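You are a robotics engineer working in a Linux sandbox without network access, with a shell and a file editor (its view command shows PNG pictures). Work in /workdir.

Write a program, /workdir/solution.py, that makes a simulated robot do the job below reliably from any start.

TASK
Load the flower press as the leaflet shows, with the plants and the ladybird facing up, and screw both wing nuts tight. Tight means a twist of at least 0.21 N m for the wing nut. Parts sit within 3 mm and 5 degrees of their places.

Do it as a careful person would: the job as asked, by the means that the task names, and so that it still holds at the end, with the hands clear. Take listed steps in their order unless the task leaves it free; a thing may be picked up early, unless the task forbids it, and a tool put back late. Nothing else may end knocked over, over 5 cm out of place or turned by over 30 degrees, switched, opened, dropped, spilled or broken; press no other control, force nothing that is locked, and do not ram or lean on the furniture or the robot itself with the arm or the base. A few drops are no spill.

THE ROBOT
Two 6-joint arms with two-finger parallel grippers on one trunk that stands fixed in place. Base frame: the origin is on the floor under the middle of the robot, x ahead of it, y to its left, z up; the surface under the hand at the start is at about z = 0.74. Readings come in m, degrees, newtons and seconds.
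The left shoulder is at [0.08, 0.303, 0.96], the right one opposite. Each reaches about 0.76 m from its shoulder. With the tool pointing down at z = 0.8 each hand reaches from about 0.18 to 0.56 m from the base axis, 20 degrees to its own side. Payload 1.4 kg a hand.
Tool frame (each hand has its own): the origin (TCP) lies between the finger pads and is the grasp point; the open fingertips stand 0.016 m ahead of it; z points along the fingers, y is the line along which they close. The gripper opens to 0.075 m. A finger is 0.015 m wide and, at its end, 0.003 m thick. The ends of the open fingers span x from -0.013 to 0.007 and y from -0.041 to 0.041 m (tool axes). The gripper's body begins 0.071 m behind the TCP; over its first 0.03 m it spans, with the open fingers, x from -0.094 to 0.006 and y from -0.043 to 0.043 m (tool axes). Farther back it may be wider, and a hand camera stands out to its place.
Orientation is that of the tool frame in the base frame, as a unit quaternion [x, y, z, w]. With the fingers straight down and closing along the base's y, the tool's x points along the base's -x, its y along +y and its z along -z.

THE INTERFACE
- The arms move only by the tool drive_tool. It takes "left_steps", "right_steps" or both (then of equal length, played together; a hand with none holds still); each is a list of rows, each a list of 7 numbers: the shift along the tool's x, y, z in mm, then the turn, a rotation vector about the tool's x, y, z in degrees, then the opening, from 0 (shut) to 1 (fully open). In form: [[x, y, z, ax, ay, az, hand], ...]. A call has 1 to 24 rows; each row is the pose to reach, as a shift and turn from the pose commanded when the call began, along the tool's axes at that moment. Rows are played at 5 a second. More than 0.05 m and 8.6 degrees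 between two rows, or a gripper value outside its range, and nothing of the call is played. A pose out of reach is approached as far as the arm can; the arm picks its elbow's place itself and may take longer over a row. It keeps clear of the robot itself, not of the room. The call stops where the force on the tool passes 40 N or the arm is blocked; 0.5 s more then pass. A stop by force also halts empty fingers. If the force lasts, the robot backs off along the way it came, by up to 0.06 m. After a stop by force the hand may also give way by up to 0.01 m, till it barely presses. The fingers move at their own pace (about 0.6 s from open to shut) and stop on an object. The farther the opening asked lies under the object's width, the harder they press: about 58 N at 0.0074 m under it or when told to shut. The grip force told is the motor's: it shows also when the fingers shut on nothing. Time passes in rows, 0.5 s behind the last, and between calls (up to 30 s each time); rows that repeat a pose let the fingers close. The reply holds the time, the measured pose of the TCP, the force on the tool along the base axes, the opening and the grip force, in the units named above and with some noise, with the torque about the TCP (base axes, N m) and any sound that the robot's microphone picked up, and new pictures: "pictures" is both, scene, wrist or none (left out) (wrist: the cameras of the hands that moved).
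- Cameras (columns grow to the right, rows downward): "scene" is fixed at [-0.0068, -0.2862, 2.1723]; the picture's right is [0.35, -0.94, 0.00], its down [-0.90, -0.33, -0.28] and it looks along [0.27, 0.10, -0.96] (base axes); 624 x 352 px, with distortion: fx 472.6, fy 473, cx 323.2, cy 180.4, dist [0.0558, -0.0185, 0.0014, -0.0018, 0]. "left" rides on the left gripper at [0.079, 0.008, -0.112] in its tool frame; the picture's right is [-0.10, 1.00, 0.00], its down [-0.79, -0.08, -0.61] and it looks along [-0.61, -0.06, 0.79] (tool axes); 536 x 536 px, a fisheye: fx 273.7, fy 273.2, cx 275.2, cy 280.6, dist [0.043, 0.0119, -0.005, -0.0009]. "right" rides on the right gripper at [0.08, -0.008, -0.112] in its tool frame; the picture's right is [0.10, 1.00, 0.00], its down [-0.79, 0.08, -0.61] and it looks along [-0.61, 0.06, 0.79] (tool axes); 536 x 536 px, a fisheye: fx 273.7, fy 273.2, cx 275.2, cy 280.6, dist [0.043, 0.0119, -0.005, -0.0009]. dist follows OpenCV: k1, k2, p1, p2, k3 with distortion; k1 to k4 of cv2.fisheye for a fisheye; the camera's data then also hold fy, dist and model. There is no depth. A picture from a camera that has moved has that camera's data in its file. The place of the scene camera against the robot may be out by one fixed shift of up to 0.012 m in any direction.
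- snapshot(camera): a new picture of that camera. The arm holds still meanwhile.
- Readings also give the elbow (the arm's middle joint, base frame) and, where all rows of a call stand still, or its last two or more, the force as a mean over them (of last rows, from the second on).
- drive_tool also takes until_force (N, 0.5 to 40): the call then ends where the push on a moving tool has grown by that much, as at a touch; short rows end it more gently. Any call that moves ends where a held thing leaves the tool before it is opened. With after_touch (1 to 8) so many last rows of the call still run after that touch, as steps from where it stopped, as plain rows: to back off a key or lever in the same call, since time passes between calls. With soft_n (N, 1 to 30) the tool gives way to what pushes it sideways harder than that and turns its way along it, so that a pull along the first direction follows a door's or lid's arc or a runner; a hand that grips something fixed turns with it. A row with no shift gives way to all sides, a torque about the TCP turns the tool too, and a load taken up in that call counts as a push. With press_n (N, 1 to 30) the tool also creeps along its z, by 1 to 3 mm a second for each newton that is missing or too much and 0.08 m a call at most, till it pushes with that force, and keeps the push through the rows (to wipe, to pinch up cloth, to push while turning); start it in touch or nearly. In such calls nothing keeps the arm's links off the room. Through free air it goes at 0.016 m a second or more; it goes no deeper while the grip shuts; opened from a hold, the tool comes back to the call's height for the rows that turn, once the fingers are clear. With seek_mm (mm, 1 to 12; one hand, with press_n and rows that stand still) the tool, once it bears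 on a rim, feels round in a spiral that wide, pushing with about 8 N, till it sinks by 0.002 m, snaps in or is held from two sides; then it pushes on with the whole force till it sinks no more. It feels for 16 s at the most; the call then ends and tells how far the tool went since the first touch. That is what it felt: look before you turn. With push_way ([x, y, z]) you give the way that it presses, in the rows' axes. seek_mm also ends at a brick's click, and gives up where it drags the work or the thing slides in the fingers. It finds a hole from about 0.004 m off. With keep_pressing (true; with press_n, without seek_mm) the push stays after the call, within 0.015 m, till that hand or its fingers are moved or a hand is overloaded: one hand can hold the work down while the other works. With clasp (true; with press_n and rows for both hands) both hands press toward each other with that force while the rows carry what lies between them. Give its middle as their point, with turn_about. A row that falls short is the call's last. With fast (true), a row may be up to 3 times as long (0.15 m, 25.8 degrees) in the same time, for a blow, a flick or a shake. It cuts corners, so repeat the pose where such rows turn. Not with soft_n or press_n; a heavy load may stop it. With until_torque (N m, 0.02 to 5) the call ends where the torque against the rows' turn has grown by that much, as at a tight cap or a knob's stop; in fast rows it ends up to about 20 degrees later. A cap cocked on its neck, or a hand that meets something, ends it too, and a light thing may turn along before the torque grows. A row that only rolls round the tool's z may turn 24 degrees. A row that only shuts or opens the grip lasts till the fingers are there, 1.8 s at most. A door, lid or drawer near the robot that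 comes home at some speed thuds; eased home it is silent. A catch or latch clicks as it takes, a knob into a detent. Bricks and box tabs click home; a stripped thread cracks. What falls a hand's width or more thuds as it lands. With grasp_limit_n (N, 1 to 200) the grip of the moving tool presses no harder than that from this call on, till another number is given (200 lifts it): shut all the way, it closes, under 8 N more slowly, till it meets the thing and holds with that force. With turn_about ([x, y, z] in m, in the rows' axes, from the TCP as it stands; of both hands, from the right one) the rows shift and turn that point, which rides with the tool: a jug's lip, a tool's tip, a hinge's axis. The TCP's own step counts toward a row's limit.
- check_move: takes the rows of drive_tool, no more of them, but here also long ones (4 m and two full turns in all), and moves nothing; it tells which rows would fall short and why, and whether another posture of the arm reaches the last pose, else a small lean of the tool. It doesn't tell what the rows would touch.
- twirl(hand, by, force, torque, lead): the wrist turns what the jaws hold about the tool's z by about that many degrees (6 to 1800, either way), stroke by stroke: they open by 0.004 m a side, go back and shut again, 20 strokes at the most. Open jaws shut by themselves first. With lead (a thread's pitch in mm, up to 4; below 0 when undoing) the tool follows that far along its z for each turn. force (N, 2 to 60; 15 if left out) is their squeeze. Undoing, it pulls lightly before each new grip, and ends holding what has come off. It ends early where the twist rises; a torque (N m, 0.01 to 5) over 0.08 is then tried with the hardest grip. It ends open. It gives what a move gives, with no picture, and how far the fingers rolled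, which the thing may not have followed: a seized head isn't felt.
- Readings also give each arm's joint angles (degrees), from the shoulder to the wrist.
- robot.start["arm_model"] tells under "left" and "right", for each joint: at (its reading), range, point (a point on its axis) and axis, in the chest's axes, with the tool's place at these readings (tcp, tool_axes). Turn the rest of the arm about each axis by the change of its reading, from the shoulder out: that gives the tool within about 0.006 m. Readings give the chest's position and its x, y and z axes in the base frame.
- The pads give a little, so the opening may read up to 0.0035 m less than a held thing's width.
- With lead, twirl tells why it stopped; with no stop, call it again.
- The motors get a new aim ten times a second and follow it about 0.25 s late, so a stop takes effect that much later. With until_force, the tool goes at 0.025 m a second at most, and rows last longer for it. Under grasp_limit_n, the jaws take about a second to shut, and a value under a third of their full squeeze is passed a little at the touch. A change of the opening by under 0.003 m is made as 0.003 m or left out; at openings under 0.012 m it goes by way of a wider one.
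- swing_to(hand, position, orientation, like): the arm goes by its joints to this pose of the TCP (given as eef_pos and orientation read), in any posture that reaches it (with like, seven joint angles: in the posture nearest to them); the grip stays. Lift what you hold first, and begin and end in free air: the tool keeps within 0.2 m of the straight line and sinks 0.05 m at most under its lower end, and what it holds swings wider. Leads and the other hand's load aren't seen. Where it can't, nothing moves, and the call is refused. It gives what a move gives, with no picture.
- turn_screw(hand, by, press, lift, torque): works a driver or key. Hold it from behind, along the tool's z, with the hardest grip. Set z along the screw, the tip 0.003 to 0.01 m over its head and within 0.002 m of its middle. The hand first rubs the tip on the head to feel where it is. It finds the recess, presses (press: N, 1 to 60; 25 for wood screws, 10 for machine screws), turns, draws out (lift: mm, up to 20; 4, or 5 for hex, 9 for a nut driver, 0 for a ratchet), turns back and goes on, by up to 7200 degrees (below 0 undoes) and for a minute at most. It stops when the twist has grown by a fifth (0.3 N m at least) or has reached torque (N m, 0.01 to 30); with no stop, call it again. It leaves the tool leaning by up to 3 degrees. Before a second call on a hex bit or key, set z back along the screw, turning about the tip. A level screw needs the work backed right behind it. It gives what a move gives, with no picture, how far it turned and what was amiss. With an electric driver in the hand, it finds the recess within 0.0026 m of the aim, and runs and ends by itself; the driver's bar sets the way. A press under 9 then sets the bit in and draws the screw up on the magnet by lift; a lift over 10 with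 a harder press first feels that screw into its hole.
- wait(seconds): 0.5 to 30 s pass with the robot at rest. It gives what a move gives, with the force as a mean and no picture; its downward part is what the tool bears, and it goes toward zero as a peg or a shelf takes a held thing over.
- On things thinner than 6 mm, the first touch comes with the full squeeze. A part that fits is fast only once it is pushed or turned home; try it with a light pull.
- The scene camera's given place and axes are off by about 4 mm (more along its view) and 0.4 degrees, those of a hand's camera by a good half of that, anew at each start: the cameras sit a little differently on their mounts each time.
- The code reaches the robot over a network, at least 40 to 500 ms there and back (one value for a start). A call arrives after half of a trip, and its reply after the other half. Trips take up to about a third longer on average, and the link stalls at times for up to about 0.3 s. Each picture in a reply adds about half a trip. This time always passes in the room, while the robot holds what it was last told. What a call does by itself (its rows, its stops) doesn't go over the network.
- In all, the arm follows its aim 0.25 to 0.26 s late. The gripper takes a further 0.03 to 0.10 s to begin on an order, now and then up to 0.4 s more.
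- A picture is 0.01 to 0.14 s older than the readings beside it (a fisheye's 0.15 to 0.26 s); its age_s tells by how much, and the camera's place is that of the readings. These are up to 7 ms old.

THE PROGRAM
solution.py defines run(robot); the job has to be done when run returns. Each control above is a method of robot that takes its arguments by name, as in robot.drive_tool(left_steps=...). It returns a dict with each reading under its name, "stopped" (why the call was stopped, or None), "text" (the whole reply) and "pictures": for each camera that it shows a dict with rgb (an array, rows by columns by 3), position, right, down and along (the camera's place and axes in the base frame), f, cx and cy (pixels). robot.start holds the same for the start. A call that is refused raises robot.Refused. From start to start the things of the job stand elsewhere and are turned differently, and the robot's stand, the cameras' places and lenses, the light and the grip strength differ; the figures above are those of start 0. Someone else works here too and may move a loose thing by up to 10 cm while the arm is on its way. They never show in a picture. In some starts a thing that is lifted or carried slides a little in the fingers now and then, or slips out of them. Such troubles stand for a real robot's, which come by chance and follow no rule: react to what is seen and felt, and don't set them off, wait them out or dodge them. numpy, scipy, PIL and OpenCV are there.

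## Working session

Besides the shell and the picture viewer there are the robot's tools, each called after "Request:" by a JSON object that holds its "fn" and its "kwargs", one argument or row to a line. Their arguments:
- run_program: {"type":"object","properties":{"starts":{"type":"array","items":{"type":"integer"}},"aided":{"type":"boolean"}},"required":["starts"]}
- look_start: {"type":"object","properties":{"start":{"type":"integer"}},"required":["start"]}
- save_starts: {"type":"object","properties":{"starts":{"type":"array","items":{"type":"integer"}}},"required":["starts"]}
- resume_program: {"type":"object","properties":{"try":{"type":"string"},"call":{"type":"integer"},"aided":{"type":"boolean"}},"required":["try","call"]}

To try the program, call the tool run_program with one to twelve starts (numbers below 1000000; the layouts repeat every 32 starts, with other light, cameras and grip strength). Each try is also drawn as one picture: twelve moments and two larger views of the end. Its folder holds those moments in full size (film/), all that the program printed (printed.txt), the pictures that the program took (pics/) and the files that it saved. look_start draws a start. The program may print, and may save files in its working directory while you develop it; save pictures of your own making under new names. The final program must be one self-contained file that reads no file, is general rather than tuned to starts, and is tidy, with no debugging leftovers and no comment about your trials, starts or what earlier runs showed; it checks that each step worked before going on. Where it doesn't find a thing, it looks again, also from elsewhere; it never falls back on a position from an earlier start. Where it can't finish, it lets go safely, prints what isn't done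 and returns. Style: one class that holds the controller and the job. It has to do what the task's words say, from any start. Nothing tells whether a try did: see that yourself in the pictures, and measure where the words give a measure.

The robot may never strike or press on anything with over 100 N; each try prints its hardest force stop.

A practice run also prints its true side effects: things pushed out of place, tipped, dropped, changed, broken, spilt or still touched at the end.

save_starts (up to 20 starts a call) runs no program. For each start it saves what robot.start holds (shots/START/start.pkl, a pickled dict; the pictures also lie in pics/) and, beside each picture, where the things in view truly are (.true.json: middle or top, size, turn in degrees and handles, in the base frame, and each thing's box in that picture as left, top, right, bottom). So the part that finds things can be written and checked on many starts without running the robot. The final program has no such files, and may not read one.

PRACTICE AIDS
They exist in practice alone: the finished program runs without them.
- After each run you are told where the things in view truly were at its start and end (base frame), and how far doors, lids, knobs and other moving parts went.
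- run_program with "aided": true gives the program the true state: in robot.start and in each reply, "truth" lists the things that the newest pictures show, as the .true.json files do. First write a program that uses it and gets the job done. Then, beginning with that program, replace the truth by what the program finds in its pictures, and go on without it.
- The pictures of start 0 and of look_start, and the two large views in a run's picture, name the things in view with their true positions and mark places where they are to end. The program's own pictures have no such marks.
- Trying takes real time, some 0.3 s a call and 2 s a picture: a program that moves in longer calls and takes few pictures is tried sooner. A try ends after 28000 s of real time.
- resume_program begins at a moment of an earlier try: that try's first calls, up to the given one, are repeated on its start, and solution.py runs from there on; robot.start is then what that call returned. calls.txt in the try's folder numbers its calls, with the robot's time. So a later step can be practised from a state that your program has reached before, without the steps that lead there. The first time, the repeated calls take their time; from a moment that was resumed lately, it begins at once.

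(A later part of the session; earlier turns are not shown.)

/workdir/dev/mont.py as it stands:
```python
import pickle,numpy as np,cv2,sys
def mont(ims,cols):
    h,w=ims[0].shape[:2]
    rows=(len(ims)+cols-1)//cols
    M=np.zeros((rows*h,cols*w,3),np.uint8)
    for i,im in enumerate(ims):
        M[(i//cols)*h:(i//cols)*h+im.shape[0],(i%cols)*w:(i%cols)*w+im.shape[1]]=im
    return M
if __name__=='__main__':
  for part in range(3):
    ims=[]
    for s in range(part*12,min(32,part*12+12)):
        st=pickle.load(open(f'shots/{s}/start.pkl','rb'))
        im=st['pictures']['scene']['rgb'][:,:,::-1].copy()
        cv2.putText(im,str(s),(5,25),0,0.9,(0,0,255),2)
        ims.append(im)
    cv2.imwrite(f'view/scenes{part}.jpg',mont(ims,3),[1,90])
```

```bash
cd /workdir; cat src/c_control.py
```

```text
# What the pictures calibrate: per joint an offset, a sag per N m, a play and a slowly changing rest;
# the camera's mount; the arm's height; then x, y and heading of each slab that lies still.
OFFSET, SAG, PLAY, DRIFT, MOUNT = (slice(6 * k, 6 * k + 6) for k in range(5))
HEIGHT, FIRST_SLAB, SLAB_SLOTS = 30, 31, 10
DRIFT_SIGMA = 0.1
USUAL_TORQUES = gravity_torques(np.array([0.0, 45, 85, 50, 90, 0]))
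# How far a joint lands from its aim when it is made to take a small step.
STEP_SCATTER = np.array([0.07, 0.3, 0.25, 0.18, 0.3, 0.2])


class FlowerPress:
    """The right arm's controller and the job that it does."""

    def __init__(self, robot):
        self.robot = robot
        self.reply = robot.start
        self.joints = read_joints(robot.start)
        self.command = forward(self.joints)
        self.grip = 1.0
        self.slack = np.zeros(6)
        # How far each joint stays behind its command, going down and going up.
        self.lag = np.array([[-0.35, -1.5, -0.8, -0.45, -0.7, -0.45], [0.35, 1.0, 0.7, 0.55, 0.7, 0.6]])
        picture = robot.start["pictures"]["right"]
        axes = Rotation.from_matrix(np.array([picture["right"], picture["down"], picture["along"]]).T)
        self.told_mount = inverse(self.command) @ pose(axes.as_matrix(), picture["position"])
        sigma = np.r_[1, 2.5, 2.5, 3.5, 2, 3.5, 0, 0.15, 0.15, 0.5, 1, 0, 0.1, 0.04, 0.04, 0.06, 0.1, 0.1,
                      [DRIFT_SIGMA] * 6, [0.005] * 3, [0.0015] * 3, 0.002, [0] * 3 * SLAB_SLOTS]
        self.covariance = np.diag(sigma ** 2)
        self.state = np.zeros(len(sigma))
        self.state[SAG] = 0, 0.15, 0.1, 0.3, 0.3, 0
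        self.state[PLAY] = -0.1, -0.03, -0.03, -0.03, -0.08, -0.04
        self.grey = np.array([-0.02, -0.02])
        self.view = None
        self.slabs = []
        self.base = None
        self.stack = []
        self.held = None
        self.nuts = []
        self.rests = []
        self.footprints = []
        self.turned = None

    # ------------------------------------------------------------ where the hand truly is

    def joint_error(self, q, state):
        return (state[OFFSET] + state[SAG] * (gravity_torques(q) - USUAL_TORQUES)
                + state[PLAY] * self.slack + state[DRIFT])

    def tool(self, q=None, state=None):
        q = self.joints if q is None else q
        state = self.state if state is None else state
        return shift(z=state[HEIGHT]) @ forward(q + self.joint_error(q, state))

    def mount(self, state=None):
        return self.told_mount @ twist((self.state if state is None else state)[MOUNT])

    def camera(self, state=None):
        return self.tool(state=state) @ self.mount(state)

    def joints_for(self, T):
        """The readings at which the tool is truly at T, or None."""
        true = backward(shift(z=-self.state[HEIGHT]) @ T)
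        if true is None:
            return None
        return true - self.joint_error(true - self.joint_error(true, self.state), self.state)

    def margin(self, T):
        return joint_margin(self.joints_for(T))

    # ------------------------------------------------------------ moving

    def take_reply(self, reply):
        before = self.joints
        self.reply, self.joints = reply, read_joints(reply)
        moved = self.joints - before
        self.slack = np.clip(self.slack + np.where(abs(moved) > 0.06, moved, 0) / 0.15, -1, 1)
        kept = np.exp(-np.linalg.norm(moved) / 40 - 0.02)
        self.state[DRIFT] *= kept
        self.covariance[DRIFT] *= kept
        self.covariance[:, DRIFT] *= kept
        self.covariance[DRIFT, DRIFT] += np.eye(6) * DRIFT_SIGMA ** 2 * (1 - kept ** 2)

    def play(self, commands, grip=None, picture=False, **options):
        """Plays commanded tool poses as rows; tells whether they all ran."""
        grips = np.broadcast_to(self.grip if grip is None else grip, len(commands))
        self.grip = float(grips[-1])
        for first in range(0, len(commands), 24):
            part = commands[first:first + 24]
            steps = [untwist(inverse(self.command) @ T) for T in part]
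            rows = [[*map(float, 1000 * step[3:]), *map(float, np.degrees(step[:3])), float(opening)]
                    for step, opening in zip(steps, grips[first:])]
            wanted = picture and first + 24 >= len(commands)
            self.take_reply(self.robot.drive_tool(right_steps=rows, pictures="wrist" if wanted else "none", **options))
            self.command = part[-1]
            if self.reply["stopped"]:
                self.command = forward(self.joints)
                return False
        return True

    def path(self, start, end, step):
        """Joint waypoints: a straight line over short ways, else a swing at evenly changing height."""
        a, b = forward(start)[:3, 3], forward(end)[:3, 3]
        distance = np.linalg.norm(b - a)
        count = int(np.ceil(max(distance / step, abs(end - start).max() / min(5.0, 400 * step), 1)))
        waypoints = []
        for share in np.arange(1, count) / count:
            q = start + share * (end - start)
            T = forward(q)
            axes = slice(0, 3) if distance < 0.15 else slice(2, 3)
            T[axes, 3] = (a + share * (b - a))[axes]
            straight = backward(T)
            waypoints.append(straight if joint_margin(straight) > 0 and abs(straight - q).max() < 30 else q)
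        return waypoints + [end]

    def follow(self, waypoints, rest=3, learn=True, **options):
        """Drives through joint waypoints, each joint's command leading it by what its friction takes."""
        steps = np.diff([self.joints, *waypoints], axis=0)
        lean, commands, last = np.zeros(6), [], self.command
        for q, step in zip(waypoints, steps):
            lean = np.clip(lean + step / 0.08, -1, 1)
            aim = np.clip(q + self.lag.mean(0) + lean * (self.lag[1] - self.lag[0]) / 2,
                          JOINT_LOW - [0, 0, 4, 0, 0, 0], JOINT_HIGH)
            gap = untwist(inverse(last) @ forward(aim))
            parts = int(max(np.linalg.norm(gap[3:]) / 0.045, np.degrees(np.linalg.norm(gap[:3])) / 8)) + 1
            commands += [last @ twist(gap * k / parts) for k in range(1, parts + 1)]
            last = commands[-1]
        done = self.play(commands + [last] * rest, **options)
        if done and learn and rest >= 3:
            for j in np.flatnonzero((abs(lean) == 1) & (abs(steps[-3:].sum(0)) > 0.4)):
                way = int(lean[j] > 0)
                self.lag[way, j] += 0.25 * np.clip(aim[j] - self.joints[j] - self.lag[way, j], -0.8, 0.8)
        return done

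    def move(self, *targets, step=0.025, **options):
        """Moves the tool through true poses, step metres a row."""
        waypoints = [self.joints]
        for T in targets:
            q = self.joints_for(T)
            if joint_margin(q) < 0:
                raise RuntimeError("a place is out of the hand's reach")
            waypoints += self.path(waypoints[-1], q, step)
        return self.follow(waypoints[1:], **options)

    def best_step(self, misfit):
        """The step of the fewest joints that removes a misfit of the tool's pose, and that misfit's size.

        Joints stick and then jump, so each one that moves brings an error of its own.
        """
        error, J = jacobian(lambda q: misfit(self.tool(q)), self.joints, 1e-3)
        best, cost = np.zeros(6), np.inf
        for chosen in itertools.product((False, True), repeat=6):
            A = J * chosen
            step = -np.linalg.solve(A.T @ A + 0.02 * np.eye(6), A.T @ error)
            expected = ((error + A @ step) ** 2).sum() + ((A * STEP_SCATTER) ** 2).sum() * 0.3 + 0.02 * step @ step
            if any(chosen) and expected < cost and joint_margin(self.joints + step) > 0:
                best, cost = step, expected
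        return best, np.linalg.norm(error)

    def settle(self, misfit, tries=8):
        """Nudges the joints until misfit, a vector in units of its tolerances, is under 1."""
        urge = np.zeros(6)
        for _ in range(tries):
            step, size = self.best_step(misfit)
            if size < 1:
                return True
            before = self.joints
            urge = np.where(urge * step > 0, urge, 0)
            self.follow([self.joints + step + urge], learn=False)
            stuck = (step != 0) & (abs(self.joints - before) < 0.3 * abs(step))
            urge = np.where(stuck, urge + 0.2 * np.sign(step), 0)
        return np.linalg.norm(misfit(self.tool())) < 1

    def reach(self, T, across=0.0015, height=0.002, turn=2.0, tries=6, **options):
        """Moves to a true pose and works off what the friction leaves."""
        def misfit(tool):
            error = untwist(inverse(T) @ tool)
            return np.r_[np.degrees(error[:3]) / turn, (tool[:3, 3] - T[:3, 3]) / [across, across, height]]

        self.move(T, **options)
        return self.settle(misfit, tries)

    def lower_onto(self, T, across=0.0015):
        """Lines up just over T and comes down to it, or as far as the table lets the hand, without pressing."""
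        self.reach(shift(z=0.005) @ T, across, 0.002, 3, step=0.005)
        for _ in range(3):
            before = self.tool()[2, 3]
            self.move(T, step=0.002, learn=False)
            if self.tool()[2, 3] < T[2, 3] + 0.0007:
                return
            if self.tool()[2, 3] > before - 0.0003:
                break
        self.follow([self.joints], rest=1)

    def set_grip(self, opening, force=None, rows=4):
        options = {} if force is None else {"grasp_limit_n": force}
        self.play([self.command] * rows, grip=min(1.0, opening / FULL_OPENING), **options)
        return self.reply["right_width"]

    # ------------------------------------------------------------ finding slabs

    def slab_pose(self, slab, state=None):
        x, y, angle = (self.state if state is None else state)[slab.slot:slab.slot + 3]
        return pose(rot("z", angle) @ slab.lean, (x, y, slab.height))

    def place_slab(self, slab, T, sigma=0.01, turn=6.0):
        """Takes a slab to lie at about T, forgetting what was known of it."""
        if not any(other is slab for other in self.slabs):
            used = [other.slot for other in self.slabs]
            slab.slot = next(k for k in range(FIRST_SLAB, len(self.state), 3) if k not in used)
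            self.slabs.append(slab)
        slab.height, slab.lean = T[2, 3], rot("z", -heading(T)) @ T[:3, :3]
        own = slice(slab.slot, slab.slot + 3)
        self.state[own] = T[0, 3], T[1, 3], heading(T)
        self.covariance[own] = 0
        self.covariance[:, own] = 0
        self.covariance[own, own] = np.diag([sigma, sigma, turn]) ** 2

    def forget(self, slab):
        self.slabs = [other for other in self.slabs if other is not slab]

    def expect(self, slab):
        """A slab's expected pose in the camera's frame and that pose's derivative by the state."""
        T = inverse(self.camera()) @ self.slab_pose(slab)
        columns = [*range(FIRST_SLAB), *range(slab.slot, slab.slot + 3)]
        _, J = jacobian(lambda state: untwist(inverse(self.camera(state) @ T) @ self.slab_pose(slab, state)),
                        self.state, 1e-5, columns)
        return T, J

    def compare(self, slab, fit):
        """How unlikely a fitted pose is for a slab, with the Kalman gain and what it applies to."""
        expected, J = self.expect(slab)
        floor = pose_doubt([0.4, 0.4, 0.05], [1.5e-4, 1.5e-4, 3e-4])
        weight = np.linalg.solve(2 * np.eye(6) + fit.information @ floor, fit.information)
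        weight = np.linalg.solve(np.eye(6) + weight @ J @ self.covariance @ J.T, weight)
        error = untwist(inverse(expected) @ fit.pose)
        return error @ weight @ error, self.covariance @ J.T @ weight, error, J

    def absorb(self, slab, fit):
        """Learns from a fit. A sheet that doesn't lie flat only takes the pose found."""
        if not slab.flat:
            self.place_slab(slab, self.view.camera @ fit.pose, 0.003, 2.0)
            return True
        fit.surprise, gain, error, J = self.compare(slab, fit)
        if fit.surprise > 40:
            return False
        self.state += gain @ error
        self.covariance -= gain @ J @ self.covariance
        self.covariance = (self.covariance + self.covariance.T) / 2
        self.view.camera = self.camera()
        return True

    def fit_slab(self, kind, T, doubt, reaches, below=0.0):
        """Fits a slab near the pose T in the camera's frame; None where too little of it shows."""
        view, top = self.view, THICKNESS[kind]
        face = face_colour(view, T, top)
        if face is None:
            return None
        colour = face[0] if np.linalg.norm(face[0] - COLOUR[kind]) < COLOUR_SPREAD else np.array(COLOUR[kind])

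        def model(eye, fine):
            edges = slab_outline(eye, -below, top, fine, view.focal[0])
            if fine and kind == "base":
                edges += bolt_outline(eye, -HOLE_X, top) + bolt_outline(eye, HOLE_X, top)
            elif fine and not below:
                edges += hole_outlines(top)
            return edges

        fit = fit_edges(view, T, doubt, model, colour_likeness(view, colour), reaches)
        face = face_colour(view, fit.pose, top)
        if face is None or fit.seen.sum() < 36:
            return None
        inner = fit.seen & (abs(fit.edges[:, 0]) < LENGTH / 2 - 0.005) & (abs(fit.edges[:, 1]) < 0.01)
        fit.inner_score = fit.good[inner].sum() / max(inner.sum(), 14)
        fit.pattern = face[1]
        fit.valid = fit.score > 0.7 and np.linalg.norm(face[0] - COLOUR[kind]) < COLOUR_SPREAD
        return fit

    def measure(self, slab, loosely=False):
        """Fits a slab in the newest picture, starting from where it is expected."""
        T, J = self.expect(slab)
        distance = np.linalg.norm(T[:3, 3])
        if distance > 0.45:
            return None
        doubt = J @ self.covariance @ J.T
        if loosely or not slab.flat:
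            doubt += pose_doubt([4, 2, 1], [0.002, 0.002, 0.005])
        pixels = 3 * np.sqrt(doubt[3, 3] + doubt[4, 4] + doubt[2, 2] * 0.007) * self.view.focal[0] / distance
        reaches = [reach for reach in (12, 8, 5) if reach < 2 * pixels] + [3]
        doubt = 4 * doubt + pose_doubt(1.0, 0.001)
        if slab.kind == "base" and self.stack:
            return self.fit_stack(T, doubt, reaches)
        return self.fit_slab(slab.kind, T, doubt, reaches)

    def stack_height(self):
        return sum(THICKNESS[kind] for kind in ("base", *self.stack))

    def fit_stack(self, T, doubt, reaches):
        """Fits the loaded press: its top sheet first, then the bolts, on which that sheet has some play."""
        top = self.stack_height()
        lift = shift(z=top - THICKNESS[self.stack[-1]])
        sheet = self.fit_slab(self.stack[-1], T @ lift, doubt, reaches, top - THICKNESS[self.stack[-1]])
        if sheet is None:
            return None
        lever = np.eye(6)
        lever[3, 1], lever[4, 0] = lift[2, 3], -lift[2, 3]
        play = pose_doubt([0.01, 0.01, 0.4], [0.0006, 0.0006, 0.0001])
        information = lever.T @ np.linalg.solve(np.eye(6) + sheet.information @ play, sheet.information) @ lever

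        def model(eye, fine):
            return bolt_outline(eye, -HOLE_X, top) + bolt_outline(eye, HOLE_X, top)

        fit = fit_edges(self.view, sheet.pose @ inverse(lift), np.linalg.inv(information + np.linalg.inv(doubt)),
                        model, None, ())
        fit.information = fit.information + information
        fit.inner_score = fit.good.sum() / max(fit.seen.sum(), 14)
        fit.score, fit.pattern, fit.valid, fit.sheet = sheet.score, sheet.pattern, sheet.valid, sheet
        return fit

    def track(self, slab):
        """Whether the newest picture shows a slab where it is expected; None if that is out of view."""
        fit = slab.fit = self.measure(slab)
        if fit is not None and fit.valid and self.absorb(slab, fit):
            slab.misses = 0
            return True
        slab.misses += fit is not None
        return None if fit is None else False

    def wanted(self, kind):
        """How many slabs of a kind should be lying about."""
        if kind == "base":
            return 1
        return LEAFLET[len(self.stack):].count(kind) - (self.held is not None and self.held.kind == kind)

    def discover(self):
        """Looks in the newest picture for the slabs that aren't known or weren't where they should be."""
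        missing = [kind for kind in COLOUR
                   if sum(slab.kind == kind and not slab.misses for slab in self.slabs) < self.wanted(kind)]
        shown = {kind: self.stack[-1] if kind == "base" and self.stack else kind for kind in missing}
        for target in [None] * bool(missing) + sorted(set(shown.values())):
            for T, colour in slab_candidates(self.view, COLOUR.get(target)):
                kinds = [kind for kind in missing if np.linalg.norm(colour - COLOUR[shown[kind]]) < COLOUR_SPREAD
                         and sum(slab.kind == kind and not slab.misses for slab in self.slabs) < self.wanted(kind)]
                taken = any(slab.seen and np.linalg.norm(self.slab_pose(slab)[:2, 3] - T[:2, 3]) < 0.015
                            for slab in self.slabs)
                if kinds and not taken:
                    self.identify(T, kinds, shown)

    def identify(self, T, kinds, shown):
        """Tells by pattern and by holes or bolts which slab lies at T, and starts tracking it."""
        slab = SimpleNamespace(kind=None, flat=True, seen=True, misses=0)
        options = []
        for kind in kinds:
            slab.kind = kind
            self.place_slab(slab, shift(z=0 if kind == "base" else REST_HEIGHT) @ T, 0.004, 3.0)
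            fit = self.measure(slab, loosely=kind != "base")
            if fit is None or not fit.valid or fit.score < 0.8 or fit.inner_score < 0.6:
                continue
            if shown[kind] in ("daisy", "fern") or (shown[kind] == "ladybird") == (fit.pattern > 0.05):
                options.append((fit.score + fit.inner_score + 0.2 * (kind == "base" and bool(self.stack)), kind, fit))
        if not options:
            self.forget(slab)
            return
        _, slab.kind, slab.fit = max(options, key=lambda option: option[0])
        found = self.view.camera @ slab.fit.pose
        if slab.kind == "base" and self.base is not None and found[:2, 0] @ self.base.along < 0:
            self.forget(slab)
            self.identify(T @ pose(rot("z", 180)), ["base"], shown)
            return
        surprises = {}
        for height in (0,) if slab.kind == "base" else (REST_HEIGHT, 0):
            self.place_slab(slab, pose(rot("z", heading(found)), (*found[:2, 3], TABLE + height)), 0.03)
            surprises[height] = self.compare(slab, slab.fit)[0] + 3 * (height == 0 and slab.kind != "base")
        height = min(surprises, key=surprises.get)
        self.place_slab(slab, pose(rot("z", heading(found)), (*found[:2, 3], TABLE + height)), 0.03)
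        slab.flat = surprises[height] < 30
        others = [other for other in self.slabs if other is not slab and other.kind == slab.kind]
        twin = any(other.seen and np.linalg.norm(self.slab_pose(other)[:2, 3] - found[:2, 3]) < 0.015 for other in others)
        if twin or not slab.flat and (slab.kind == "base" or not -0.004 < found[2, 3] - TABLE < 0.05 or tilt(found) > 40):
            self.forget(slab)
            return
        self.absorb(slab, slab.fit)
        if len(others) >= self.wanted(slab.kind):
            self.forget(max(others, key=lambda other: other.misses))
        if slab.kind == "base":
            self.base, slab.along = slab, found[:2, 0]

    def look(self, search=False):
        """Takes a picture, once the arm is at rest, and measures all that it shows."""
        self.play([self.command] * 2, picture=True)
        self.study(search)

    def study(self, search):
        self.view = view = make_view(self.reply["pictures"]["right"], self.mount(), self.reply["right_width"])
        view.camera = self.camera()
        view.grey = self.grey
        mark_brass(view)
        if self.held is not None:
            self.measure_held_nut() if self.held.kind == "nut" else self.measure_held_sheet()
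        view.grey = self.grey = table_grey(view, self.grey)
        for slab in sorted(self.slabs, key=lambda slab: np.linalg.norm(self.slab_pose(slab)[:3, 3] - view.camera[:3, 3])):
            slab.seen = self.track(slab)
        if search:
            self.discover()
            self.spot_nuts()

    def measure_held_sheet(self):
        """Measures how the sheet in the hand lies before the camera, and hides what it covers."""
        sheet = self.held
        fit = self.fit_slab(sheet.kind, sheet.in_camera, pose_doubt(4.0, 0.005), (12, 8, 5, 3))
        sheet.fit = fit
        sheet.seen = fit is not None and fit.valid
        if sheet.seen:
            sheet.in_camera = fit.pose
        corners = [(x * LENGTH / 2, y * WIDTH / 2, z) for x in (-1, 1) for y in (-1, 1) for z in (0, THICKNESS[sheet.kind])]
        hide(self.view, transform(sheet.in_camera, corners), 3)
```

```bash
cd /workdir; cat src/d_survey.py src/e_sheets.py
```

```text
    def watch_pose(self, point, distance, turn=0.0, lean=0.0):
        """A reachable tool pose from which a point shows well clear of the fingers, or None."""
        radial = np.degrees(np.arctan2(point[1] - ARM_FOOT[1], point[0] - ARM_FOOT[0]))
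        sight = transform(self.mount(), distance * rot("x", 22)[:, 2])
        for extra, swing in itertools.product((0, 10, 20, 30, 40), (0, 30, -30)):
            R = rot("z", radial + turn + swing) @ rot("y", -lean - extra) @ DOWN
            T = pose(R, np.asarray(point) - R @ sight)
            if self.margin(T) > 6 and T[2, 3] > TABLE + 0.08:
                return T
        return None

    def park_left_hand(self):
        if self.reply["left_eef_pos"][1] < 0.3:
            self.take_reply(self.robot.swing_to(hand="left", position=[0.3, 0.36, 0.98], orientation=[0, 1, 0, 0]))

    def watch(self, x, y, distance=0.3, turn=0.0, lean=0.0):
        T = self.watch_pose((x, y, TABLE), distance, turn, lean)
        if T is not None:
            self.travel(T)
            self.look(search=True)

    def search(self, found, near=None):
        """Looks near a place from several sides, then all over the table, until found() gives something."""
        views = [] if near is None else [(*near, 0.24, 0, 0), (*near, 0.28, 60, 0), (*near, 0.28, -60, 0)]
        closer = [(x, y, 0.24, turn, 0) for x, turn in ((0.3, 0), (0.45, 40), (0.6, -20)) for y in (-0.55, -0.3, -0.05)]
        for view in (*views, *SURVEY, *closer):
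            if found():
                break
            self.watch(*view)
        return found()

    def find_slabs(self, kind, near=None):
        slabs = self.search(lambda: [slab for slab in self.slabs if slab.kind == kind and slab.misses < 2], near)
        if not slabs:
            raise RuntimeError("the %s can't be found" % NAMES[kind])
        return slabs

    # ------------------------------------------------------------ keeping clear

    def obstacles(self, spare=None):
        """Boxes round all that stands on the table, but for one thing."""
        boxes = []
        for slab in self.slabs:
            T = self.slab_pose(slab)
            if slab is self.base:
                boxes.append((T, LENGTH / 2, WIDTH / 2, TABLE + self.stack_height()))
                boxes += [(T @ shift(x), 0.005, 0.005, TABLE + BOLT_TOP) for x in (-HOLE_X, HOLE_X)]
            elif slab is not spare:
                boxes.append((T, LENGTH / 2, WIDTH / 2, slab.height + THICKNESS[slab.kind]))
        for T in self.rests:
            boxes += [(T @ shift(x), 0.005, 0.045, TABLE + REST_HEIGHT) for x in (-0.048, 0.048)]
            boxes.append((T, 0.048, 0.045, TABLE + 0.004))
        for nut in self.nuts:
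            if nut is not spare:
                middle = transform(nut.pose, NUT_MIDDLE)
                boxes.append((pose(rot("z", heading(nut.pose)), (*middle[:2], 0)), WING_SPAN / 2, 0.01, middle[2] + 0.009))
        return boxes

    @staticmethod
    def clearance(T, opening, boxes):
        """How much room the hand has left, after an allowance that grows away from the fingertips."""
        local = hand_points(opening)
        points = transform(T, local)
        room = points[:, 2] - TABLE
        for box in boxes:
            if np.linalg.norm(box[0][:2, 3] - T[:2, 3]) < 0.28:
                room = np.minimum(room, box_distance(box, points))
        return (room - 0.0005 - 0.06 * (FINGERTIP - local[:, 2])).min()

    def raised(self, T, height):
        """T lifted by height and, where the arm can't reach that, drawn toward the robot as well."""
        inward = ARM_FOOT - T[:3, 3]
        inward = inward * [1, 1, 0] / np.hypot(*inward[:2])
        for share in np.arange(0, 2, 0.125):
            lifted = shift(*(height * (share * inward + [0, 0, 1]))) @ T
            if self.margin(lifted) > 1:
                break
        return lifted

    def travel(self, T, height=0.075, **options):
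        """Goes to T with the TCP at least so high over the table on the way."""
        here = self.tool()
        stops = [self.raised(P, TABLE + height - P[2, 3]) for P in (here, T) if P[2, 3] < TABLE + height - 0.005]
        return self.move(*[P for P in stops if self.margin(P) > 0], T, rest=4, **options)

    # ------------------------------------------------------------ sheets

    @staticmethod
    def sheet_grips(depth, rolls):
        """Tool poses in a sheet's frame that pinch its long edges, the plainest first, each with a cost."""
        grips = []
        for flip, along, pitch, roll in itertools.product((0, 180), (0, -0.015, 0.015, -0.03, 0.03),
                                                          (0, -10, 10, -20, 20, -30), rolls):
            R = rot("z", flip) @ rot("x", roll) @ rot("y", pitch) @ DOWN
            tips = np.array([(x, y, FINGERTIP) for x in (0.001, -0.008) for y in (-0.027, 0.027)]) @ R.T
            position = np.array([along, 0, -depth - abs(roll) * 0.0005]) - [*tips[:, :2].mean(0), tips[:, 2].min()]
            grips.append((abs(along) / 0.015 + abs(pitch) / 10 + abs(roll) / 2, pose(R, position)))
        return sorted(grips, key=lambda grip: grip[0])

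    def over_press(self, in_sheet, turned, height, aside=0.0):
        """The tool pose that holds a sheet level over the press."""
        return self.slab_pose(self.base) @ pose(rot("z", turned), (0, aside, height)) @ in_sheet

    def plan_sheet(self, sheet, T):
        """The best grip on a sheet at T that also serves at the press, and which way round it goes on."""
        boxes, best, lowest = self.obstacles(sheet), None, np.inf
        under = T[2, 3] - TABLE - abs(T[2, 1]) * WIDTH / 2
        rolls = (0, -4, 4, -8, 8) if under > 0.01 and sheet.kind != "ladybird" else (0,)
        for cost, grip in self.sheet_grips(min(0.005 if sheet.kind != "ladybird" else 0.002, under - 0.0002), rolls):
            if cost >= lowest:
                break
            pick = T @ grip
            margin = min(self.margin(pick), self.margin(shift(z=0.015) @ pick) + 2)
            if margin < 4 or self.clearance(shift(z=0.002) @ pick, SHEET_OPENING, boxes) < 0:
                continue
            for turned in (0, 180):
                placing = min(self.margin(self.over_press(grip, turned, z)) for z in (0.015, BOLT_TOP + 0.02))
                total = (cost + max(0, 12 - margin) / 4 + max(0, 15 - placing) / 3
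                         + (8 if self.turned not in (None, turned) else 0))
                if placing > 4 and total < lowest:
                    best, lowest = SimpleNamespace(grip=grip, turned=turned, cost=total), total
        return best

    def slide_way(self, sheet):
        """The shortest slide that brings a sheet where it can be pinched well and meets nothing on the way."""
        T = self.slab_pose(sheet)
        on_rest = sheet.flat and sheet.height > TABLE + 0.006
        level = pose(rot("z", heading(T)), (*T[:2, 3], sheet.height if on_rest else TABLE))
        outline = np.array([(x, y, 0.001) for x in np.linspace(-1, 1, 17) * LENGTH / 2 for y in (-0.027, 0, 0.027)])
        boxes = self.obstacles(sheet)

        def overlap(way):
            points = transform(shift(*way) @ level, outline)
            return sum((box_distance(box, points) < 0).sum() for box in boxes)

        ways = [length * rot("z", heading(T) + angle)[:, 0] for length in np.arange(0.02, 0.19, 0.01)
                for angle in ((90, -90) if on_rest else range(0, 360, 30))]
        free = [way for way in ways if not overlap(way)
                and max(overlap(share * way) for share in (0.25, 0.5, 0.75)) <= overlap(0 * way)]
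        for way in free:
            plan = self.plan_sheet(sheet, shift(*way * (1 - 0.012 / np.linalg.norm(way))) @ level)
            if plan is not None and plan.cost < 7:
                return way
        usable = [way for way in free if self.plan_sheet(sheet, shift(*way) @ level) is not None]
        return usable[-1] if usable else None

    def slide_sheet(self, sheet, way):
        """Slides a sheet along with the shut fingertips on its top."""
        T = self.slab_pose(sheet)
        inward = T[:3, 1] * np.sign((ARM_FOOT - T[:3, 3]) @ T[:3, 1])
        top = transform(T, [0, 0, THICKNESS[sheet.kind]])
        radial = np.degrees(np.arctan2(top[1] - ARM_FOOT[1], top[0] - ARM_FOOT[0]))
        boxes = self.obstacles(sheet)
        for nearer, lean, turn in itertools.product((0, 0.015), range(0, 65, 5), (0, 45, -45, 90, -90, 110, -110)):
            R = rot("z", radial) @ rot("y", -lean) @ rot("z", turn) @ DOWN
            tips = np.array([(x, y, FINGERTIP) for x in (0.001, -0.008) for y in (-0.003, 0.003)]) @ R.T
            touch = pose(R, top + nearer * inward - tips[tips[:, 2].argmin()])
            poses = [shift(z=0.02) @ touch, touch, shift(*way) @ touch]
            if (min(map(self.margin, poses)) > 5 and self.clearance(touch, 0, [(pose(None, top), 0.03, 0.03, top[2] - 0.002)]) > 0
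                    and min(self.clearance(shift(z=0.003) @ P, 0, boxes) for P in poses) > 0):
                break
        else:
            raise RuntimeError("the %s is out of reach" % NAMES[sheet.kind])
        self.travel(poses[0], grip=0.0)
        self.look()
        push = shift(z=-0.005)
        self.move(push @ poses[1], step=0.004, learn=False)
        self.move(push @ poses[2], step=0.004, learn=False)
        self.move(self.raised(poses[2], 0.04), step=0.01)
        self.forget(sheet)
        self.watch(*(T[:2, 3] + way[:2]), 0.22)

    def pick_sheet(self, sheet, plan):
        """Pinches a sheet by its long edges and lifts it; tells whether it is in the hand."""
        planned = self.slab_pose(sheet)
        self.travel(self.raised(planned @ plan.grip, 0.035), grip=SHEET_OPENING / FULL_OPENING)
        self.look()
        if not sheet.seen or self.margin(self.slab_pose(sheet) @ plan.grip) < 1:
            return False
        grasp = self.slab_pose(sheet) @ plan.grip
        self.reach(self.raised(grasp, 0.016), 0.003, 0.004, 3, step=0.008)
        self.reach(grasp, 0.002, 0.0015, 2, step=0.005)
        width = self.set_grip(0, SHEET_SQUEEZE, 7)
        if abs(width - WIDTH) > 0.004:
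            self.set_grip(SHEET_OPENING)
            self.move(self.raised(grasp, 0.04), step=0.01)
            return False
        sheet.in_camera = inverse(self.camera()) @ self.slab_pose(sheet)
        self.held = sheet
        self.forget(sheet)
        self.move(self.raised(self.tool(), 0.03), step=0.006, rest=0)
        return True

    def holds_sheet(self):
        return abs(self.reply["right_width"] - WIDTH) < 0.005 and self.held.seen

    def sight_press(self, sheet, turned):
        """Measures the press past the held sheet, from farther and farther off if it isn't where it was."""
        in_sheet = inverse(self.mount() @ sheet.in_camera)
        for aside, height in ((0.06, 0.018), (0.07, 0.06), (0.13, 0.11), (0.2, 0.16)):
            views = [self.raised(self.over_press(in_sheet, turned, BOLT_TOP + 0.018, side * aside), height - 0.018)
                     for side in (-1, 1)]
            views.sort(key=lambda T: np.linalg.norm(T[:3, 3] - self.tool()[:3, 3]) - min(self.margin(T), 10))
            for T in views:
                if self.margin(T) < 1:
                    continue
                base = self.base
                self.travel(T)
                self.look(search=True)
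                if not self.holds_sheet():
                    return False
                if self.base.seen:
                    return self.base is base or self.sight_press(sheet, turned)
        return False

    def thread_sheet(self, sheet, turned):
        """Lowers the held sheet over both bolts; tells whether they came through its holes."""
        holes = np.array([(-HOLE_X, 0, 0), (HOLE_X, 0, 0)])

        def target(height):
            return self.over_press(inverse(self.mount() @ sheet.in_camera), turned, height)

        def offsets(tool, height):
            held = self.mount() @ sheet.in_camera
            return transform(tool @ held, holes) - transform(target(height) @ held, holes)

        def misfit(height):
            return lambda tool: np.r_[((offsets(tool, height) - nudge) / [0.0009, 0.0009, 0.004]).ravel(),
                                      (tool @ self.mount() @ sheet.in_camera)[2, 1] / 0.05]

        for attempt in range(8):
            nudge = 0.0011 * (attempt > 1) * np.array([np.cos(2.4 * attempt), np.sin(2.4 * attempt), 0])
            if not self.sight_press(sheet, turned):
                return False
            self.move(target(BOLT_TOP + 0.014), shift(*nudge) @ target(BOLT_TOP + 0.005), step=0.006)
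            self.look()
            if not self.holds_sheet():
                return False
            self.settle(misfit(BOLT_TOP + 0.004))
            for depth in (-0.001, 0.002, 0.005, 0.008):
                self.move(shift(*nudge) @ target(BOLT_TOP - depth), step=0.001, learn=False)
                if depth < 0:
                    self.settle(misfit(BOLT_TOP - depth), 2)
                if offsets(self.tool(), BOLT_TOP)[:, 2].max() < -0.004:
                    below = -transform(inverse(self.mount() @ sheet.in_camera), hand_points(WIDTH))[:, 2].min()
                    self.move(target(self.stack_height() + below + 0.0005), step=0.003, learn=False)
                    return True
            self.move(target(BOLT_TOP + 0.015), step=0.004)
        return False

    def sits_on_press(self, kind):
        """Looks whether the press now has this sheet on top, flat and on both bolts."""
        self.stack.append(kind)
        self.place_slab(self.base, self.slab_pose(self.base), 0.003, 2.0)
        self.look()
        for turn in (0, 60):
            if self.base.seen and self.base.fit.inner_score > 0.5:
                return True
            self.watch(*self.slab_pose(self.base)[:2, 3], 0.2, turn)
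        if self.base.seen:
            return True
        self.stack.pop()
        return False

    def load_sheet(self, kind):
        near, failed_picks = None, 0
        for _ in range(14):
            sheet = min(self.find_slabs(kind, near), key=lambda slab: self.slab_pose(slab)[1, 3])
            near = self.slab_pose(sheet)[:2, 3]
            plan = self.plan_sheet(sheet, self.slab_pose(sheet))
            if plan is None or plan.cost > 8 or failed_picks > 1:
                way = self.slide_way(sheet)
                if way is not None:
                    self.slide_sheet(sheet, way)
                    failed_picks = 0
                    continue
                if plan is None:
                    raise RuntimeError("the %s can't be got at" % NAMES[kind])
            if not self.pick_sheet(sheet, plan):
                failed_picks += bool(sheet.seen)
                self.forget(sheet)
                continue
            threaded = self.thread_sheet(sheet, plan.turned)
            near = self.tool()[:2, 3]
            if not threaded and self.holds_sheet():
                raise RuntimeError("the %s doesn't go onto the bolts" % NAMES[kind])
            self.set_grip(0.063)
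            self.held = None
            self.move(self.raised(self.tool(), 0.04), step=0.008, rest=4)
            if np.linalg.norm(near - self.slab_pose(self.base)[:2, 3]) < 0.045 and self.sits_on_press(kind):
                self.turned = plan.turned if self.turned is None else self.turned
                return
        raise RuntimeError("the %s couldn't be loaded" % NAMES[kind])
```

```bash
cd /workdir; cat src/f_nuts.py; cat dev/dbg.py; cat solution.py; cat dev/sh.py
```

```text
    # ------------------------------------------------------------ finding nuts

    def spot_nuts(self):
        """Updates the list of loose nuts from the newest picture."""
        view = self.view
        mark_brass(view)
        eye = view.camera[:3, 3]
        for nut in self.nuts:
            points = transform(inverse(view.camera) @ nut.pose, NUT_POINTS)
            shown = not is_hidden(view, project(view, points)).any() and 0 < points[:, 2].min() < 0.3
            nut.seen = False if shown else None
        for spot in brass_spots(view, TABLE):
            fit = lying_nut(view, spot)
            T = view.camera @ fit.pose
            if fit.match < 0.45 or fit.score < 0.6 or fit.seen.mean() < 0.9:
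                continue
            known = [nut for nut in self.nuts if np.linalg.norm(transform(nut.pose, NUT_MIDDLE) - spot) < 0.018]
            nut = known[0] if known else SimpleNamespace(kind="nut", eye=eye, sure=False)
            self.nuts += [] if known else [nut]
            nut.pose, nut.fit, nut.seen, nut.misses = T, fit, True, 0
            nut.sure = nut.sure or np.linalg.norm(eye - nut.eye) > 0.05 or np.linalg.norm(eye - spot) < 0.2
        for nut in self.nuts:
            nut.misses += nut.seen is False
        self.nuts = [nut for nut in self.nuts if nut.misses < (2 if nut.sure else 1)]

    def measure_held_nut(self):
        """Measures how the nut in the hand lies before the camera, and hides what it covers."""
        nut = self.held
        fits = [fit_nut(self.view, nut.in_camera @ shift(z=WING_GRIP) @ pose(rot("x", swing)) @ shift(z=-WING_GRIP),
                        pose_doubt([10, 4, 4], 0.002)) for swing in (0, -20, 20)]
        nut.fit = max(fits, key=lambda fit: fit.match + 0.5 * fit.score)
        nut.seen = nut.fit.match > 0.4 and nut.fit.score > 0.55
        if nut.seen:
            nut.in_camera = nut.fit.pose
        for part in NUT_PARTS:
            hide(self.view, transform(nut.in_camera, part), 2)

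    # ------------------------------------------------------------ handling nuts

    @staticmethod
    def nut_grip(T, flip, lean):
        """The tool pose that pinches the wing tips of a nut at T, leaning about the line between them."""
        R = rot("z", heading(T) + 90 + flip) @ rot("y", lean) @ DOWN
        point = transform(T, [0, 0, WING_GRIP])
        tips = np.array([(x, 0, FINGERTIP) for x in (0.001, -0.008)]) @ R.T
        floor = transform(T, NUT_POINTS)[:, 2].min()
        for depth in np.arange(0.008, 0, -0.0005):
            position = point - R @ [-0.0035 - 0.25 * depth, 0, FINGERTIP - depth]
            if position[2] + tips[:, 2].min() > floor:
                break
        return pose(R, position)

    def can_reach(self, T, opening, boxes):
        """Whether the hand can come down to T and work there."""
        return (self.margin(T) > 4 and self.margin(shift(z=0.02) @ T) > 1
                and self.clearance(shift(z=0.002) @ T, opening, boxes) > 0)

    def free_spots(self, boxes):
        """Places among the parts, so surely on the table, that have room round them, the roomiest first."""
        hull = cv2.convexHull(np.float32(self.footprints))
        spots = np.array([(x, y, TABLE) for x in np.arange(0.24, 0.56, 0.02) for y in np.arange(-0.6, 0, 0.02)
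                          if cv2.pointPolygonTest(hull, (x, y), True) > 0.015])
        room = np.min([box_distance(box, spots) for box in boxes], axis=0)
        merit = np.minimum(room, 0.07) - 0.3 * abs(np.hypot(*(spots - ARM_FOOT)[:, :2].T) - 0.36)
        chosen = []
        for k in np.argsort(-merit):
            if room[k] > 0.03 and all(np.linalg.norm(spots[k] - other) > 0.045 for other in chosen):
                chosen.append(spots[k])
        return chosen[:8]

    def plan_righting(self, T, boxes, spots):
        """A grip on a nut at T and a pose to let go at, from which it settles with its wings up."""
        side = np.sign(np.cross(T[:3, 2], [0, 0, 1]) @ T[:3, 0])
        tipped = tilt(T)
        for left, lean, flip in itertools.product((10, 20, 28), (-40, 30, -35, 25, -45, -30, 20, -25), (0, 180)):
            grasp = self.nut_grip(T, flip, lean)
            if grasp[:2, 2] @ T[:2, 2] > 0 or not self.can_reach(grasp, NUT_OPENING, boxes):
                continue
            wings = rot("z", heading(T))
            righted = wings @ rot("x", side * min(tipped - left, 90 - left)) @ wings.T @ T[:3, :3]
            options = []
            for spot, turn in itertools.product(spots, range(0, 360, 20)):
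                R = rot("z", turn) @ righted
                place = pose(R, spot - [0, 0, (NUT_POINTS @ R[2]).min()]) @ inverse(T) @ grasp
                if self.margin(place) > 10 and self.can_reach(place, NUT_OPENING, boxes):
                    options.append((abs(self.joints_for(place) - self.joints_for(grasp)).sum(), place))
                if len(options) > 12:
                    break
            if options:
                return SimpleNamespace(flip=flip, lean=lean, place=min(options, key=lambda option: option[0])[1])
        return None

    def plan_transfer(self, T, boxes, spots):
        """A grip on a nut at T and a pose that sets it down, lying as before, where it is easy to handle."""
        middle = transform(T, NUT_MIDDLE)
        floor = transform(T, NUT_POINTS)[:, 2].min()
        for lean, flip in itertools.product((0, -10, 10, -20, 20, -30, 30, -40), (0, 180)):
            grasp = self.nut_grip(T, flip, lean)
            if not self.can_reach(grasp, NUT_OPENING, boxes):
                continue
            for spot, turn in itertools.product(spots[:4], range(0, 360, 30)):
                carry = pose(rot("z", turn), spot) @ shift(-middle[0], -middle[1], -floor)
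                if (self.margin(carry @ grasp) > 8 and self.can_reach(carry @ grasp, NUT_OPENING, boxes)
                        and (tilt(T) < 20 or self.plan_righting(carry @ T, boxes, spots[:3]))):
                    return SimpleNamespace(flip=flip, lean=lean, place=carry @ grasp)
        return None

    def pick_nut(self, nut, flip, lean):
        """Pinches a nut by its wing tips and lifts it; tells whether it is in the hand."""
        planned = nut.pose
        above = self.raised(self.nut_grip(planned, flip, lean), 0.025)
        self.travel(above, grip=NUT_OPENING / FULL_OPENING)
        self.look(search=True)
        if nut.seen and nut.pose[:2, 0] @ planned[:2, 0] < 0:
            nut.pose = nut.pose @ pose(rot("z", 180))
        if not nut.seen or np.linalg.norm(untwist(inverse(planned) @ nut.pose) / np.repeat([0.4, 0.012], 3)) > 1:
            return False
        grasp = self.nut_grip(nut.pose, flip, lean)
        if self.margin(grasp) < 1:
            return False
        self.lower_onto(grasp)
        nut.in_camera = inverse(self.camera()) @ nut.pose
        if abs(self.set_grip(0, NUT_SQUEEZE, 7) - WING_SPAN) > 0.005:
            self.set_grip(NUT_OPENING)
            self.move(above, step=0.01)
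            return False
        self.held = nut
        self.nuts = [other for other in self.nuts if other is not nut]
        self.move(self.raised(self.tool(), 0.02), step=0.006)
        self.look()
        return True

    def holds_nut(self):
        return abs(self.reply["right_width"] - WING_SPAN) < 0.005

    def let_go(self, opening):
        self.set_grip(opening)
        self.held = None
        self.move(self.raised(self.tool(), 0.03), step=0.008, rest=4)

    def put_nut_down(self, place):
        """Sets the held nut down so that it just touches the table, and lets go."""
        if self.travel(self.raised(place, 0.02)) and self.holds_nut():
            self.look()
            lowest = transform(place @ self.mount() @ self.held.in_camera, NUT_POINTS)[:, 2].min()
            self.lower_onto(shift(z=TABLE - lowest) @ place, 0.005)
        self.let_go(NUT_OPENING)

    def take_nut(self):
        """Gets a nut into the hand with its wings up, first standing it up on the table if it lies."""
        near = None
        for _ in range(20):
            nuts = self.search(lambda: [nut for nut in self.nuts if nut.sure and not nut.misses], near)
            if not nuts:
                raise RuntimeError("a wing nut can't be found")
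            here = self.tool()[:3, 3]
            nut = min(nuts, key=lambda nut: 10 * (tilt(nut.pose) > 20) + np.linalg.norm(nut.pose[:3, 3] - here))
            boxes, upright, near = self.obstacles(nut), tilt(nut.pose) < 20, nut.pose[:2, 3]
            grasps = {flip: self.nut_grip(nut.pose, flip, 0) for flip in (0, 180)}
            flips = [flip for flip in grasps if upright and self.can_reach(grasps[flip], NUT_OPENING, boxes)]
            if flips:
                if self.pick_nut(nut, max(flips, key=lambda flip: self.margin(grasps[flip])), 0):
                    return nut
                continue
            spots = self.free_spots(boxes)
            plan = not upright and self.plan_righting(nut.pose, boxes, spots) or self.plan_transfer(nut.pose, boxes, spots)
            if not plan:
                raise RuntimeError("a wing nut can't be got at")
            if self.pick_nut(nut, plan.flip, plan.lean):
                self.put_nut_down(plan.place)
                near = self.tool()[:2, 3]
                self.look(search=True)
        raise RuntimeError("a wing nut couldn't be stood up")
import sys,pickle,os;sys.path.insert(0,'/workdir/dev')
from press import *
import press
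np.set_printoptions(precision=2,suppress=True,linewidth=190,floatmode='fixed',sign=' ')
_f=None
def say(*a):
    global _f
    _f=_f or open('log.txt','w')
    print(*a,file=_f,flush=True)
def show(T): return '(%.1f %.1f %.1f | h%.2f rx%.2f ry%.2f)'%(*(T[:3,3]*1e3),heading(T),np.degrees(np.arcsin(T[2,1])),-np.degrees(np.arcsin(T[2,0])))
def shown(T): return '(%.1f %.1f %.1f | h%.1f tilt %.1f roll %.1f)'%(*(T[:3,3]*1e3),heading(T),tilt(T),np.degrees(np.arcsin(T[2,0])))
def draw(view,rgb,fits,scale=2):
    im=cv2.resize(np.asarray(rgb)[:,:,::-1],None,fx=scale,fy=scale,interpolation=cv2.INTER_CUBIC).copy()
    cs,_=cv2.findContours(cv2.resize(view.hidden,None,fx=scale,fy=scale,interpolation=0),cv2.RETR_LIST,1);cv2.drawContours(im,cs,-1,(255,0,255),1)
    for f in fits:
        for u,g,s in zip(project(view,transform(f.pose,f.edges[:,:3])),f.good,f.seen):
            if s: cv2.circle(im,tuple(np.round((u+.5)*scale-.5).astype(int)),1,(0,255,0) if g else (0,0,255),-1)
    return im
TRACE={'pick_nut','put_nut_down','plan_transfer','sight_press','load_sheet','slide_way','slide_sheet','sits_on_press','pick_sheet','thread_sheet'}
class Dbg(FlowerPress):
    n=0;calls=0;verbose=True
    def take_reply(s,r):
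        super().take_reply(r);s.calls+=1
        if s.verbose or r['stopped']: say('  call',s.calls,'t',r['time'],'tool',show(s.tool()@pose(DOWN)),'w',r['right_width'],r['right_grip_force'],'F',r['right_contact_force'],r['right_ft_torque'][2],r['stopped'] or '',[l for l in r['text'].split('\n') if 'sound' in l or 'heard' in l] or '')
    def study(s,search):
        pre={k:v for k,v in s.__dict__.items() if k not in('robot','view')}
        os.makedirs('d',exist_ok=True);s.n+=1
        pickle.dump(pre,open(f'd/{s.n}.pkl','wb'))
        for b in s.slabs: b.fit=None
        super().study(search)
        L=s.slabs+[n for n in s.nuts if search and n.seen]+([s.held] if s.held is not None else [])
        fits=[b.fit for b in L if getattr(b,'fit',None) is not None]
        fits+=[f.sheet for f in fits if hasattr(f,'sheet')]
        cv2.imwrite(f'd/{s.n}.jpg',draw(s.view,s.reply['pictures']['right']['rgb'],fits))
        if s.held is not None and s.held.kind=='nut': say('   in tool',shown(pose(DOWN)@s.mount()@s.held.in_camera),'world',shown(s.camera()@s.held.in_camera))
        say('PIC',s.n,'call',s.calls,' '.join('%s:%s%s'%(b.kind,b.seen,'(%.2f,%.0f)'%(b.fit.score,getattr(b.fit,'surprise',100*getattr(b.fit,'match',-.01))) if getattr(b,'fit',None) is not None else '') for b in L))
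    def __getattribute__(s,n):
        f=object.__getattribute__(s,n)
        if n in TRACE:
            def g(*a,**k):
                say('>',n,s.calls,*[getattr(x,'kind',x if isinstance(x,(str,int,float)) else '') for x in a]);r=f(*a,**k)
                say('<',n,s.calls,r if not isinstance(r,SimpleNamespace) else {k:(show(v) if isinstance(v,np.ndarray) and v.shape==(4,4) else v) for k,v in r.__dict__.items()});return r
            return g
        return f
    def report(s):
        for b in s.nuts: say('    nut',shown(b.pose),b.sure,b.misses)
        for b in s.slabs: say('   ',b.kind,show(s.slab_pose(b)))
        say('   off',s.state[OFFSET],'sag',s.state[SAG],'play',s.state[PLAY],'\n   mount',s.state[MOUNT]*[57.3,57.3,57.3,1e3,1e3,1e3],'+-',np.sqrt(np.diag(s.covariance))[MOUNT]*[57.3,57.3,57.3,1e3,1e3,1e3],'h %.1f'%(s.state[HEIGHT]*1e3),'lag',s.lag[0],s.lag[1])
def flat(x,y,z,yaw,pitch=0,roll=0): return pose(rot('z',yaw)@rot('y',pitch)@rot('x',roll)@DOWN,(x,y,z))
def load(run,i,cls=FlowerPress,study=True,search=False):
    p=cls.__new__(cls);p.__dict__.update(pickle.load(open(f'/workdir/runs/{run}/d/{i}.pkl','rb')))
    if study: FlowerPress.study(p,search)
    return p
def plan(p,T,z,size,pitch):
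    xs,ys=(np.arange(-s/2,s/2,pitch) for s in size)
    P=transform(T,np.dstack([*np.meshgrid(xs,-ys),np.full((len(ys),len(xs)),z)]))
    return sample(np.ascontiguousarray(p.reply['pictures']['right']['rgb'][:,:,::-1]),project(p.view,transform(inverse(p.view.camera),P)),cv2.INTER_CUBIC)
def restore(robot,path):
    p=Dbg(robot) if 'right' in (robot.start.get('pictures') or {}) else Dbg.__new__(Dbg)
    p.__dict__.update(pickle.load(open(path,'rb')));p.robot=robot
    return p
def dump(p,name='end.pkl'):
    pickle.dump({k:v for k,v in p.__dict__.items() if k not in('robot','view')},open(name,'wb'))
import sys;sys.path.insert(0,'/workdir/dev')
from dbg import *
import traceback,time
def run(robot):
    p=restore(robot,'/workdir/runs/018_start0/end.pkl')
    p.verbose=True
    p.footprints=[transform(T,[x*LENGTH/2,y*WIDTH/2,0])[:2] for T in p.rests for x in(-1,1) for y in(-1,1)]
    try:
        p.watch(.55,-.14,.25)
        p.watch(.6,-.14,.19)
        nut=p.take_nut()
        def bolt(): return transform(p.slab_pose(p.base),[-HOLE_X,0,BOLT_TOP])
        def target(h,yaw):
            held=p.mount()@nut.in_camera
            R=rot('z',yaw)@DOWN
            return pose(R,bolt()+[0,0,h]-R@held[:3,3])
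        yaw=6+85
        say('bolt',bolt()*1e3,p.joints_for(target(0,yaw)))
        p.travel(target(.016,yaw));p.look()
        p.reach(target(.012,yaw),.001,.002,2,step=.004);p.look()
        p.reach(target(.003,yaw),.0005,.002,2,step=.003);p.look()
        dump(p,'mid.pkl')
        for h in (.001,-.001,-.003,-.005):
            p.move(target(h,yaw),step=.001,learn=False);say('nut-bolt',((p.camera()@nut.in_camera)[:3,3]-bolt())*1e3)
        p.look();say('nut-bolt',((p.camera()@nut.in_camera)[:3,3]-bolt())*1e3)
        say(p.reply['text'])
        for k in range(3):
            p.move(*[target(-.003,yaw-60*k-a) for a in range(10,61,10)],learn=False);say('nut-bolt',((p.camera()@nut.in_camera)[:3,3]-bolt())*1e3)
            p.look()
        p.let_go(.044);p.look()
    except Exception:
        say(traceback.format_exc());print(traceback.format_exc()[-300:])
    p.report();dump(p);print(p.stack,p.calls,p.n)
import sys,cv2,pickle,numpy as np
sys.path.insert(0,'/workdir/dev')
from mont import mont
# sh.py RUN 1,2,3 [cols] [crop x0,y0,x1,y1] [scale] [raw]
run=sys.argv[1];idx=sys.argv[2].split(',');cols=int(sys.argv[3]) if len(sys.argv)>3 else 2
c=[int(x) for x in sys.argv[4].split(',')] if len(sys.argv)>4 else [0,0,536,400]
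sc=float(sys.argv[5]) if len(sys.argv)>5 else 1
ims=[]
for i in idx:
    if 'raw' in sys.argv:
        import press
        im=np.ascontiguousarray(pickle.load(open(f'/workdir/runs/{run}/d/{i}.pkl','rb'))['reply']['pictures']['right']['rgb'][c[1]:c[3],c[0]:c[2],::-1]);im=cv2.resize(im,None,fx=sc,fy=sc,interpolation=cv2.INTER_CUBIC)
    else:
        im=cv2.imread(f'/workdir/runs/{run}/d/{i}.jpg')[2*c[1]:2*c[3],2*c[0]:2*c[2]];im=cv2.resize(im,None,fx=sc/2,fy=sc/2,interpolation=cv2.INTER_AREA if sc<2 else cv2.INTER_CUBIC)
    cv2.putText(im,i,(4,16),0,.6,(0,255,255),2);ims.append(im)
cv2.imwrite('/workdir/view/a.jpg',mont(ims,cols),[1,92])
```

View /workdir/start0/pics/000_right.png

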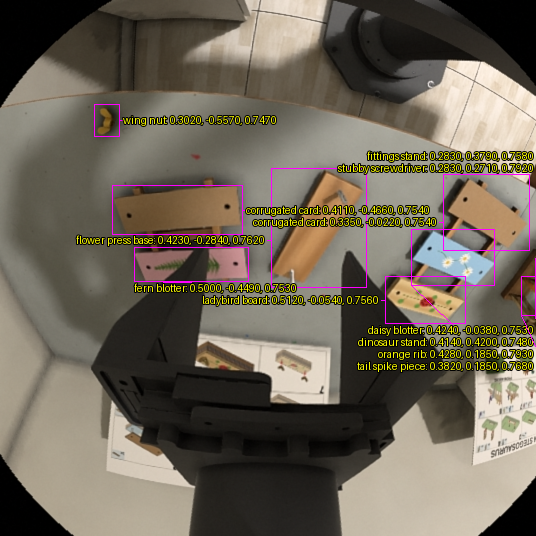

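```bash
cd /workdir; ls runs; python dev/sh.py 021_start0 38,39,40,41 2 0,0,536,536 0.9 2>&1 | tail -1; ls runs/021_start0/d | sort -n | head -20 | tr '\n' ' '; grep -v "^  call" runs/021_start0/log.txt | head -30
```

```text
002_start1
004_start0
005_start0
006_start0
006_start28
006_start3
007_start0
008_start0
009_start0
010_start0
011_start0
012_start0
012_start3
013_start0
014_start0
015_start0
016_start0
017_start0
017_start9
018_start0
019_start0
020_start0
021_start0
TypeError: 'NoneType' object is not subscriptable
47.jpg 47.pkl 48.jpg 48.pkl 49.jpg 49.pkl 50.jpg 50.pkl 51.jpg 51.pkl 52.jpg 52.pkl 53.jpg 53.pkl 54.jpg 54.pkl 55.jpg 55.pkl 56.jpg 56.pkl PIC 47 call 195 base:None nut:True(0.95,78)
PIC 48 call 197 base:True(1.00,2)
PIC 49 call 199 base:None nut:True(0.89,73)
PIC 50 call 201 base:True(1.00,2) nut:True(0.87,66)
> pick_nut 201 nut 0 -40
PIC 51 call 203 base:None
< pick_nut 203 False
PIC 52 call 205 base:None nut:True(0.89,80)
> pick_nut 205 nut 0 -40
PIC 53 call 207 base:None
< pick_nut 207 False
PIC 54 call 209 base:None nut:True(0.83,79)
> pick_nut 209 nut 0 -40
PIC 55 call 211 base:None
< pick_nut 211 False
PIC 56 call 213 base:None nut:True(0.82,80)
> pick_nut 213 nut 0 -40
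PIC 57 call 215 base:None
< pick_nut 215 False
PIC 58 call 217 base:None nut:True(0.83,80)
> pick_nut 217 nut 0 -40
PIC 59 call 219 base:None
< pick_nut 219 False
PIC 60 call 221 base:None nut:True(0.92,81)
> pick_nut 221 nut 0 -40
PIC 61 call 223 base:None
< pick_nut 223 False
PIC 62 call 225 base:None nut:True(0.83,80)
> pick_nut 225 nut 0 -40
PIC 63 call 227 base:None
```

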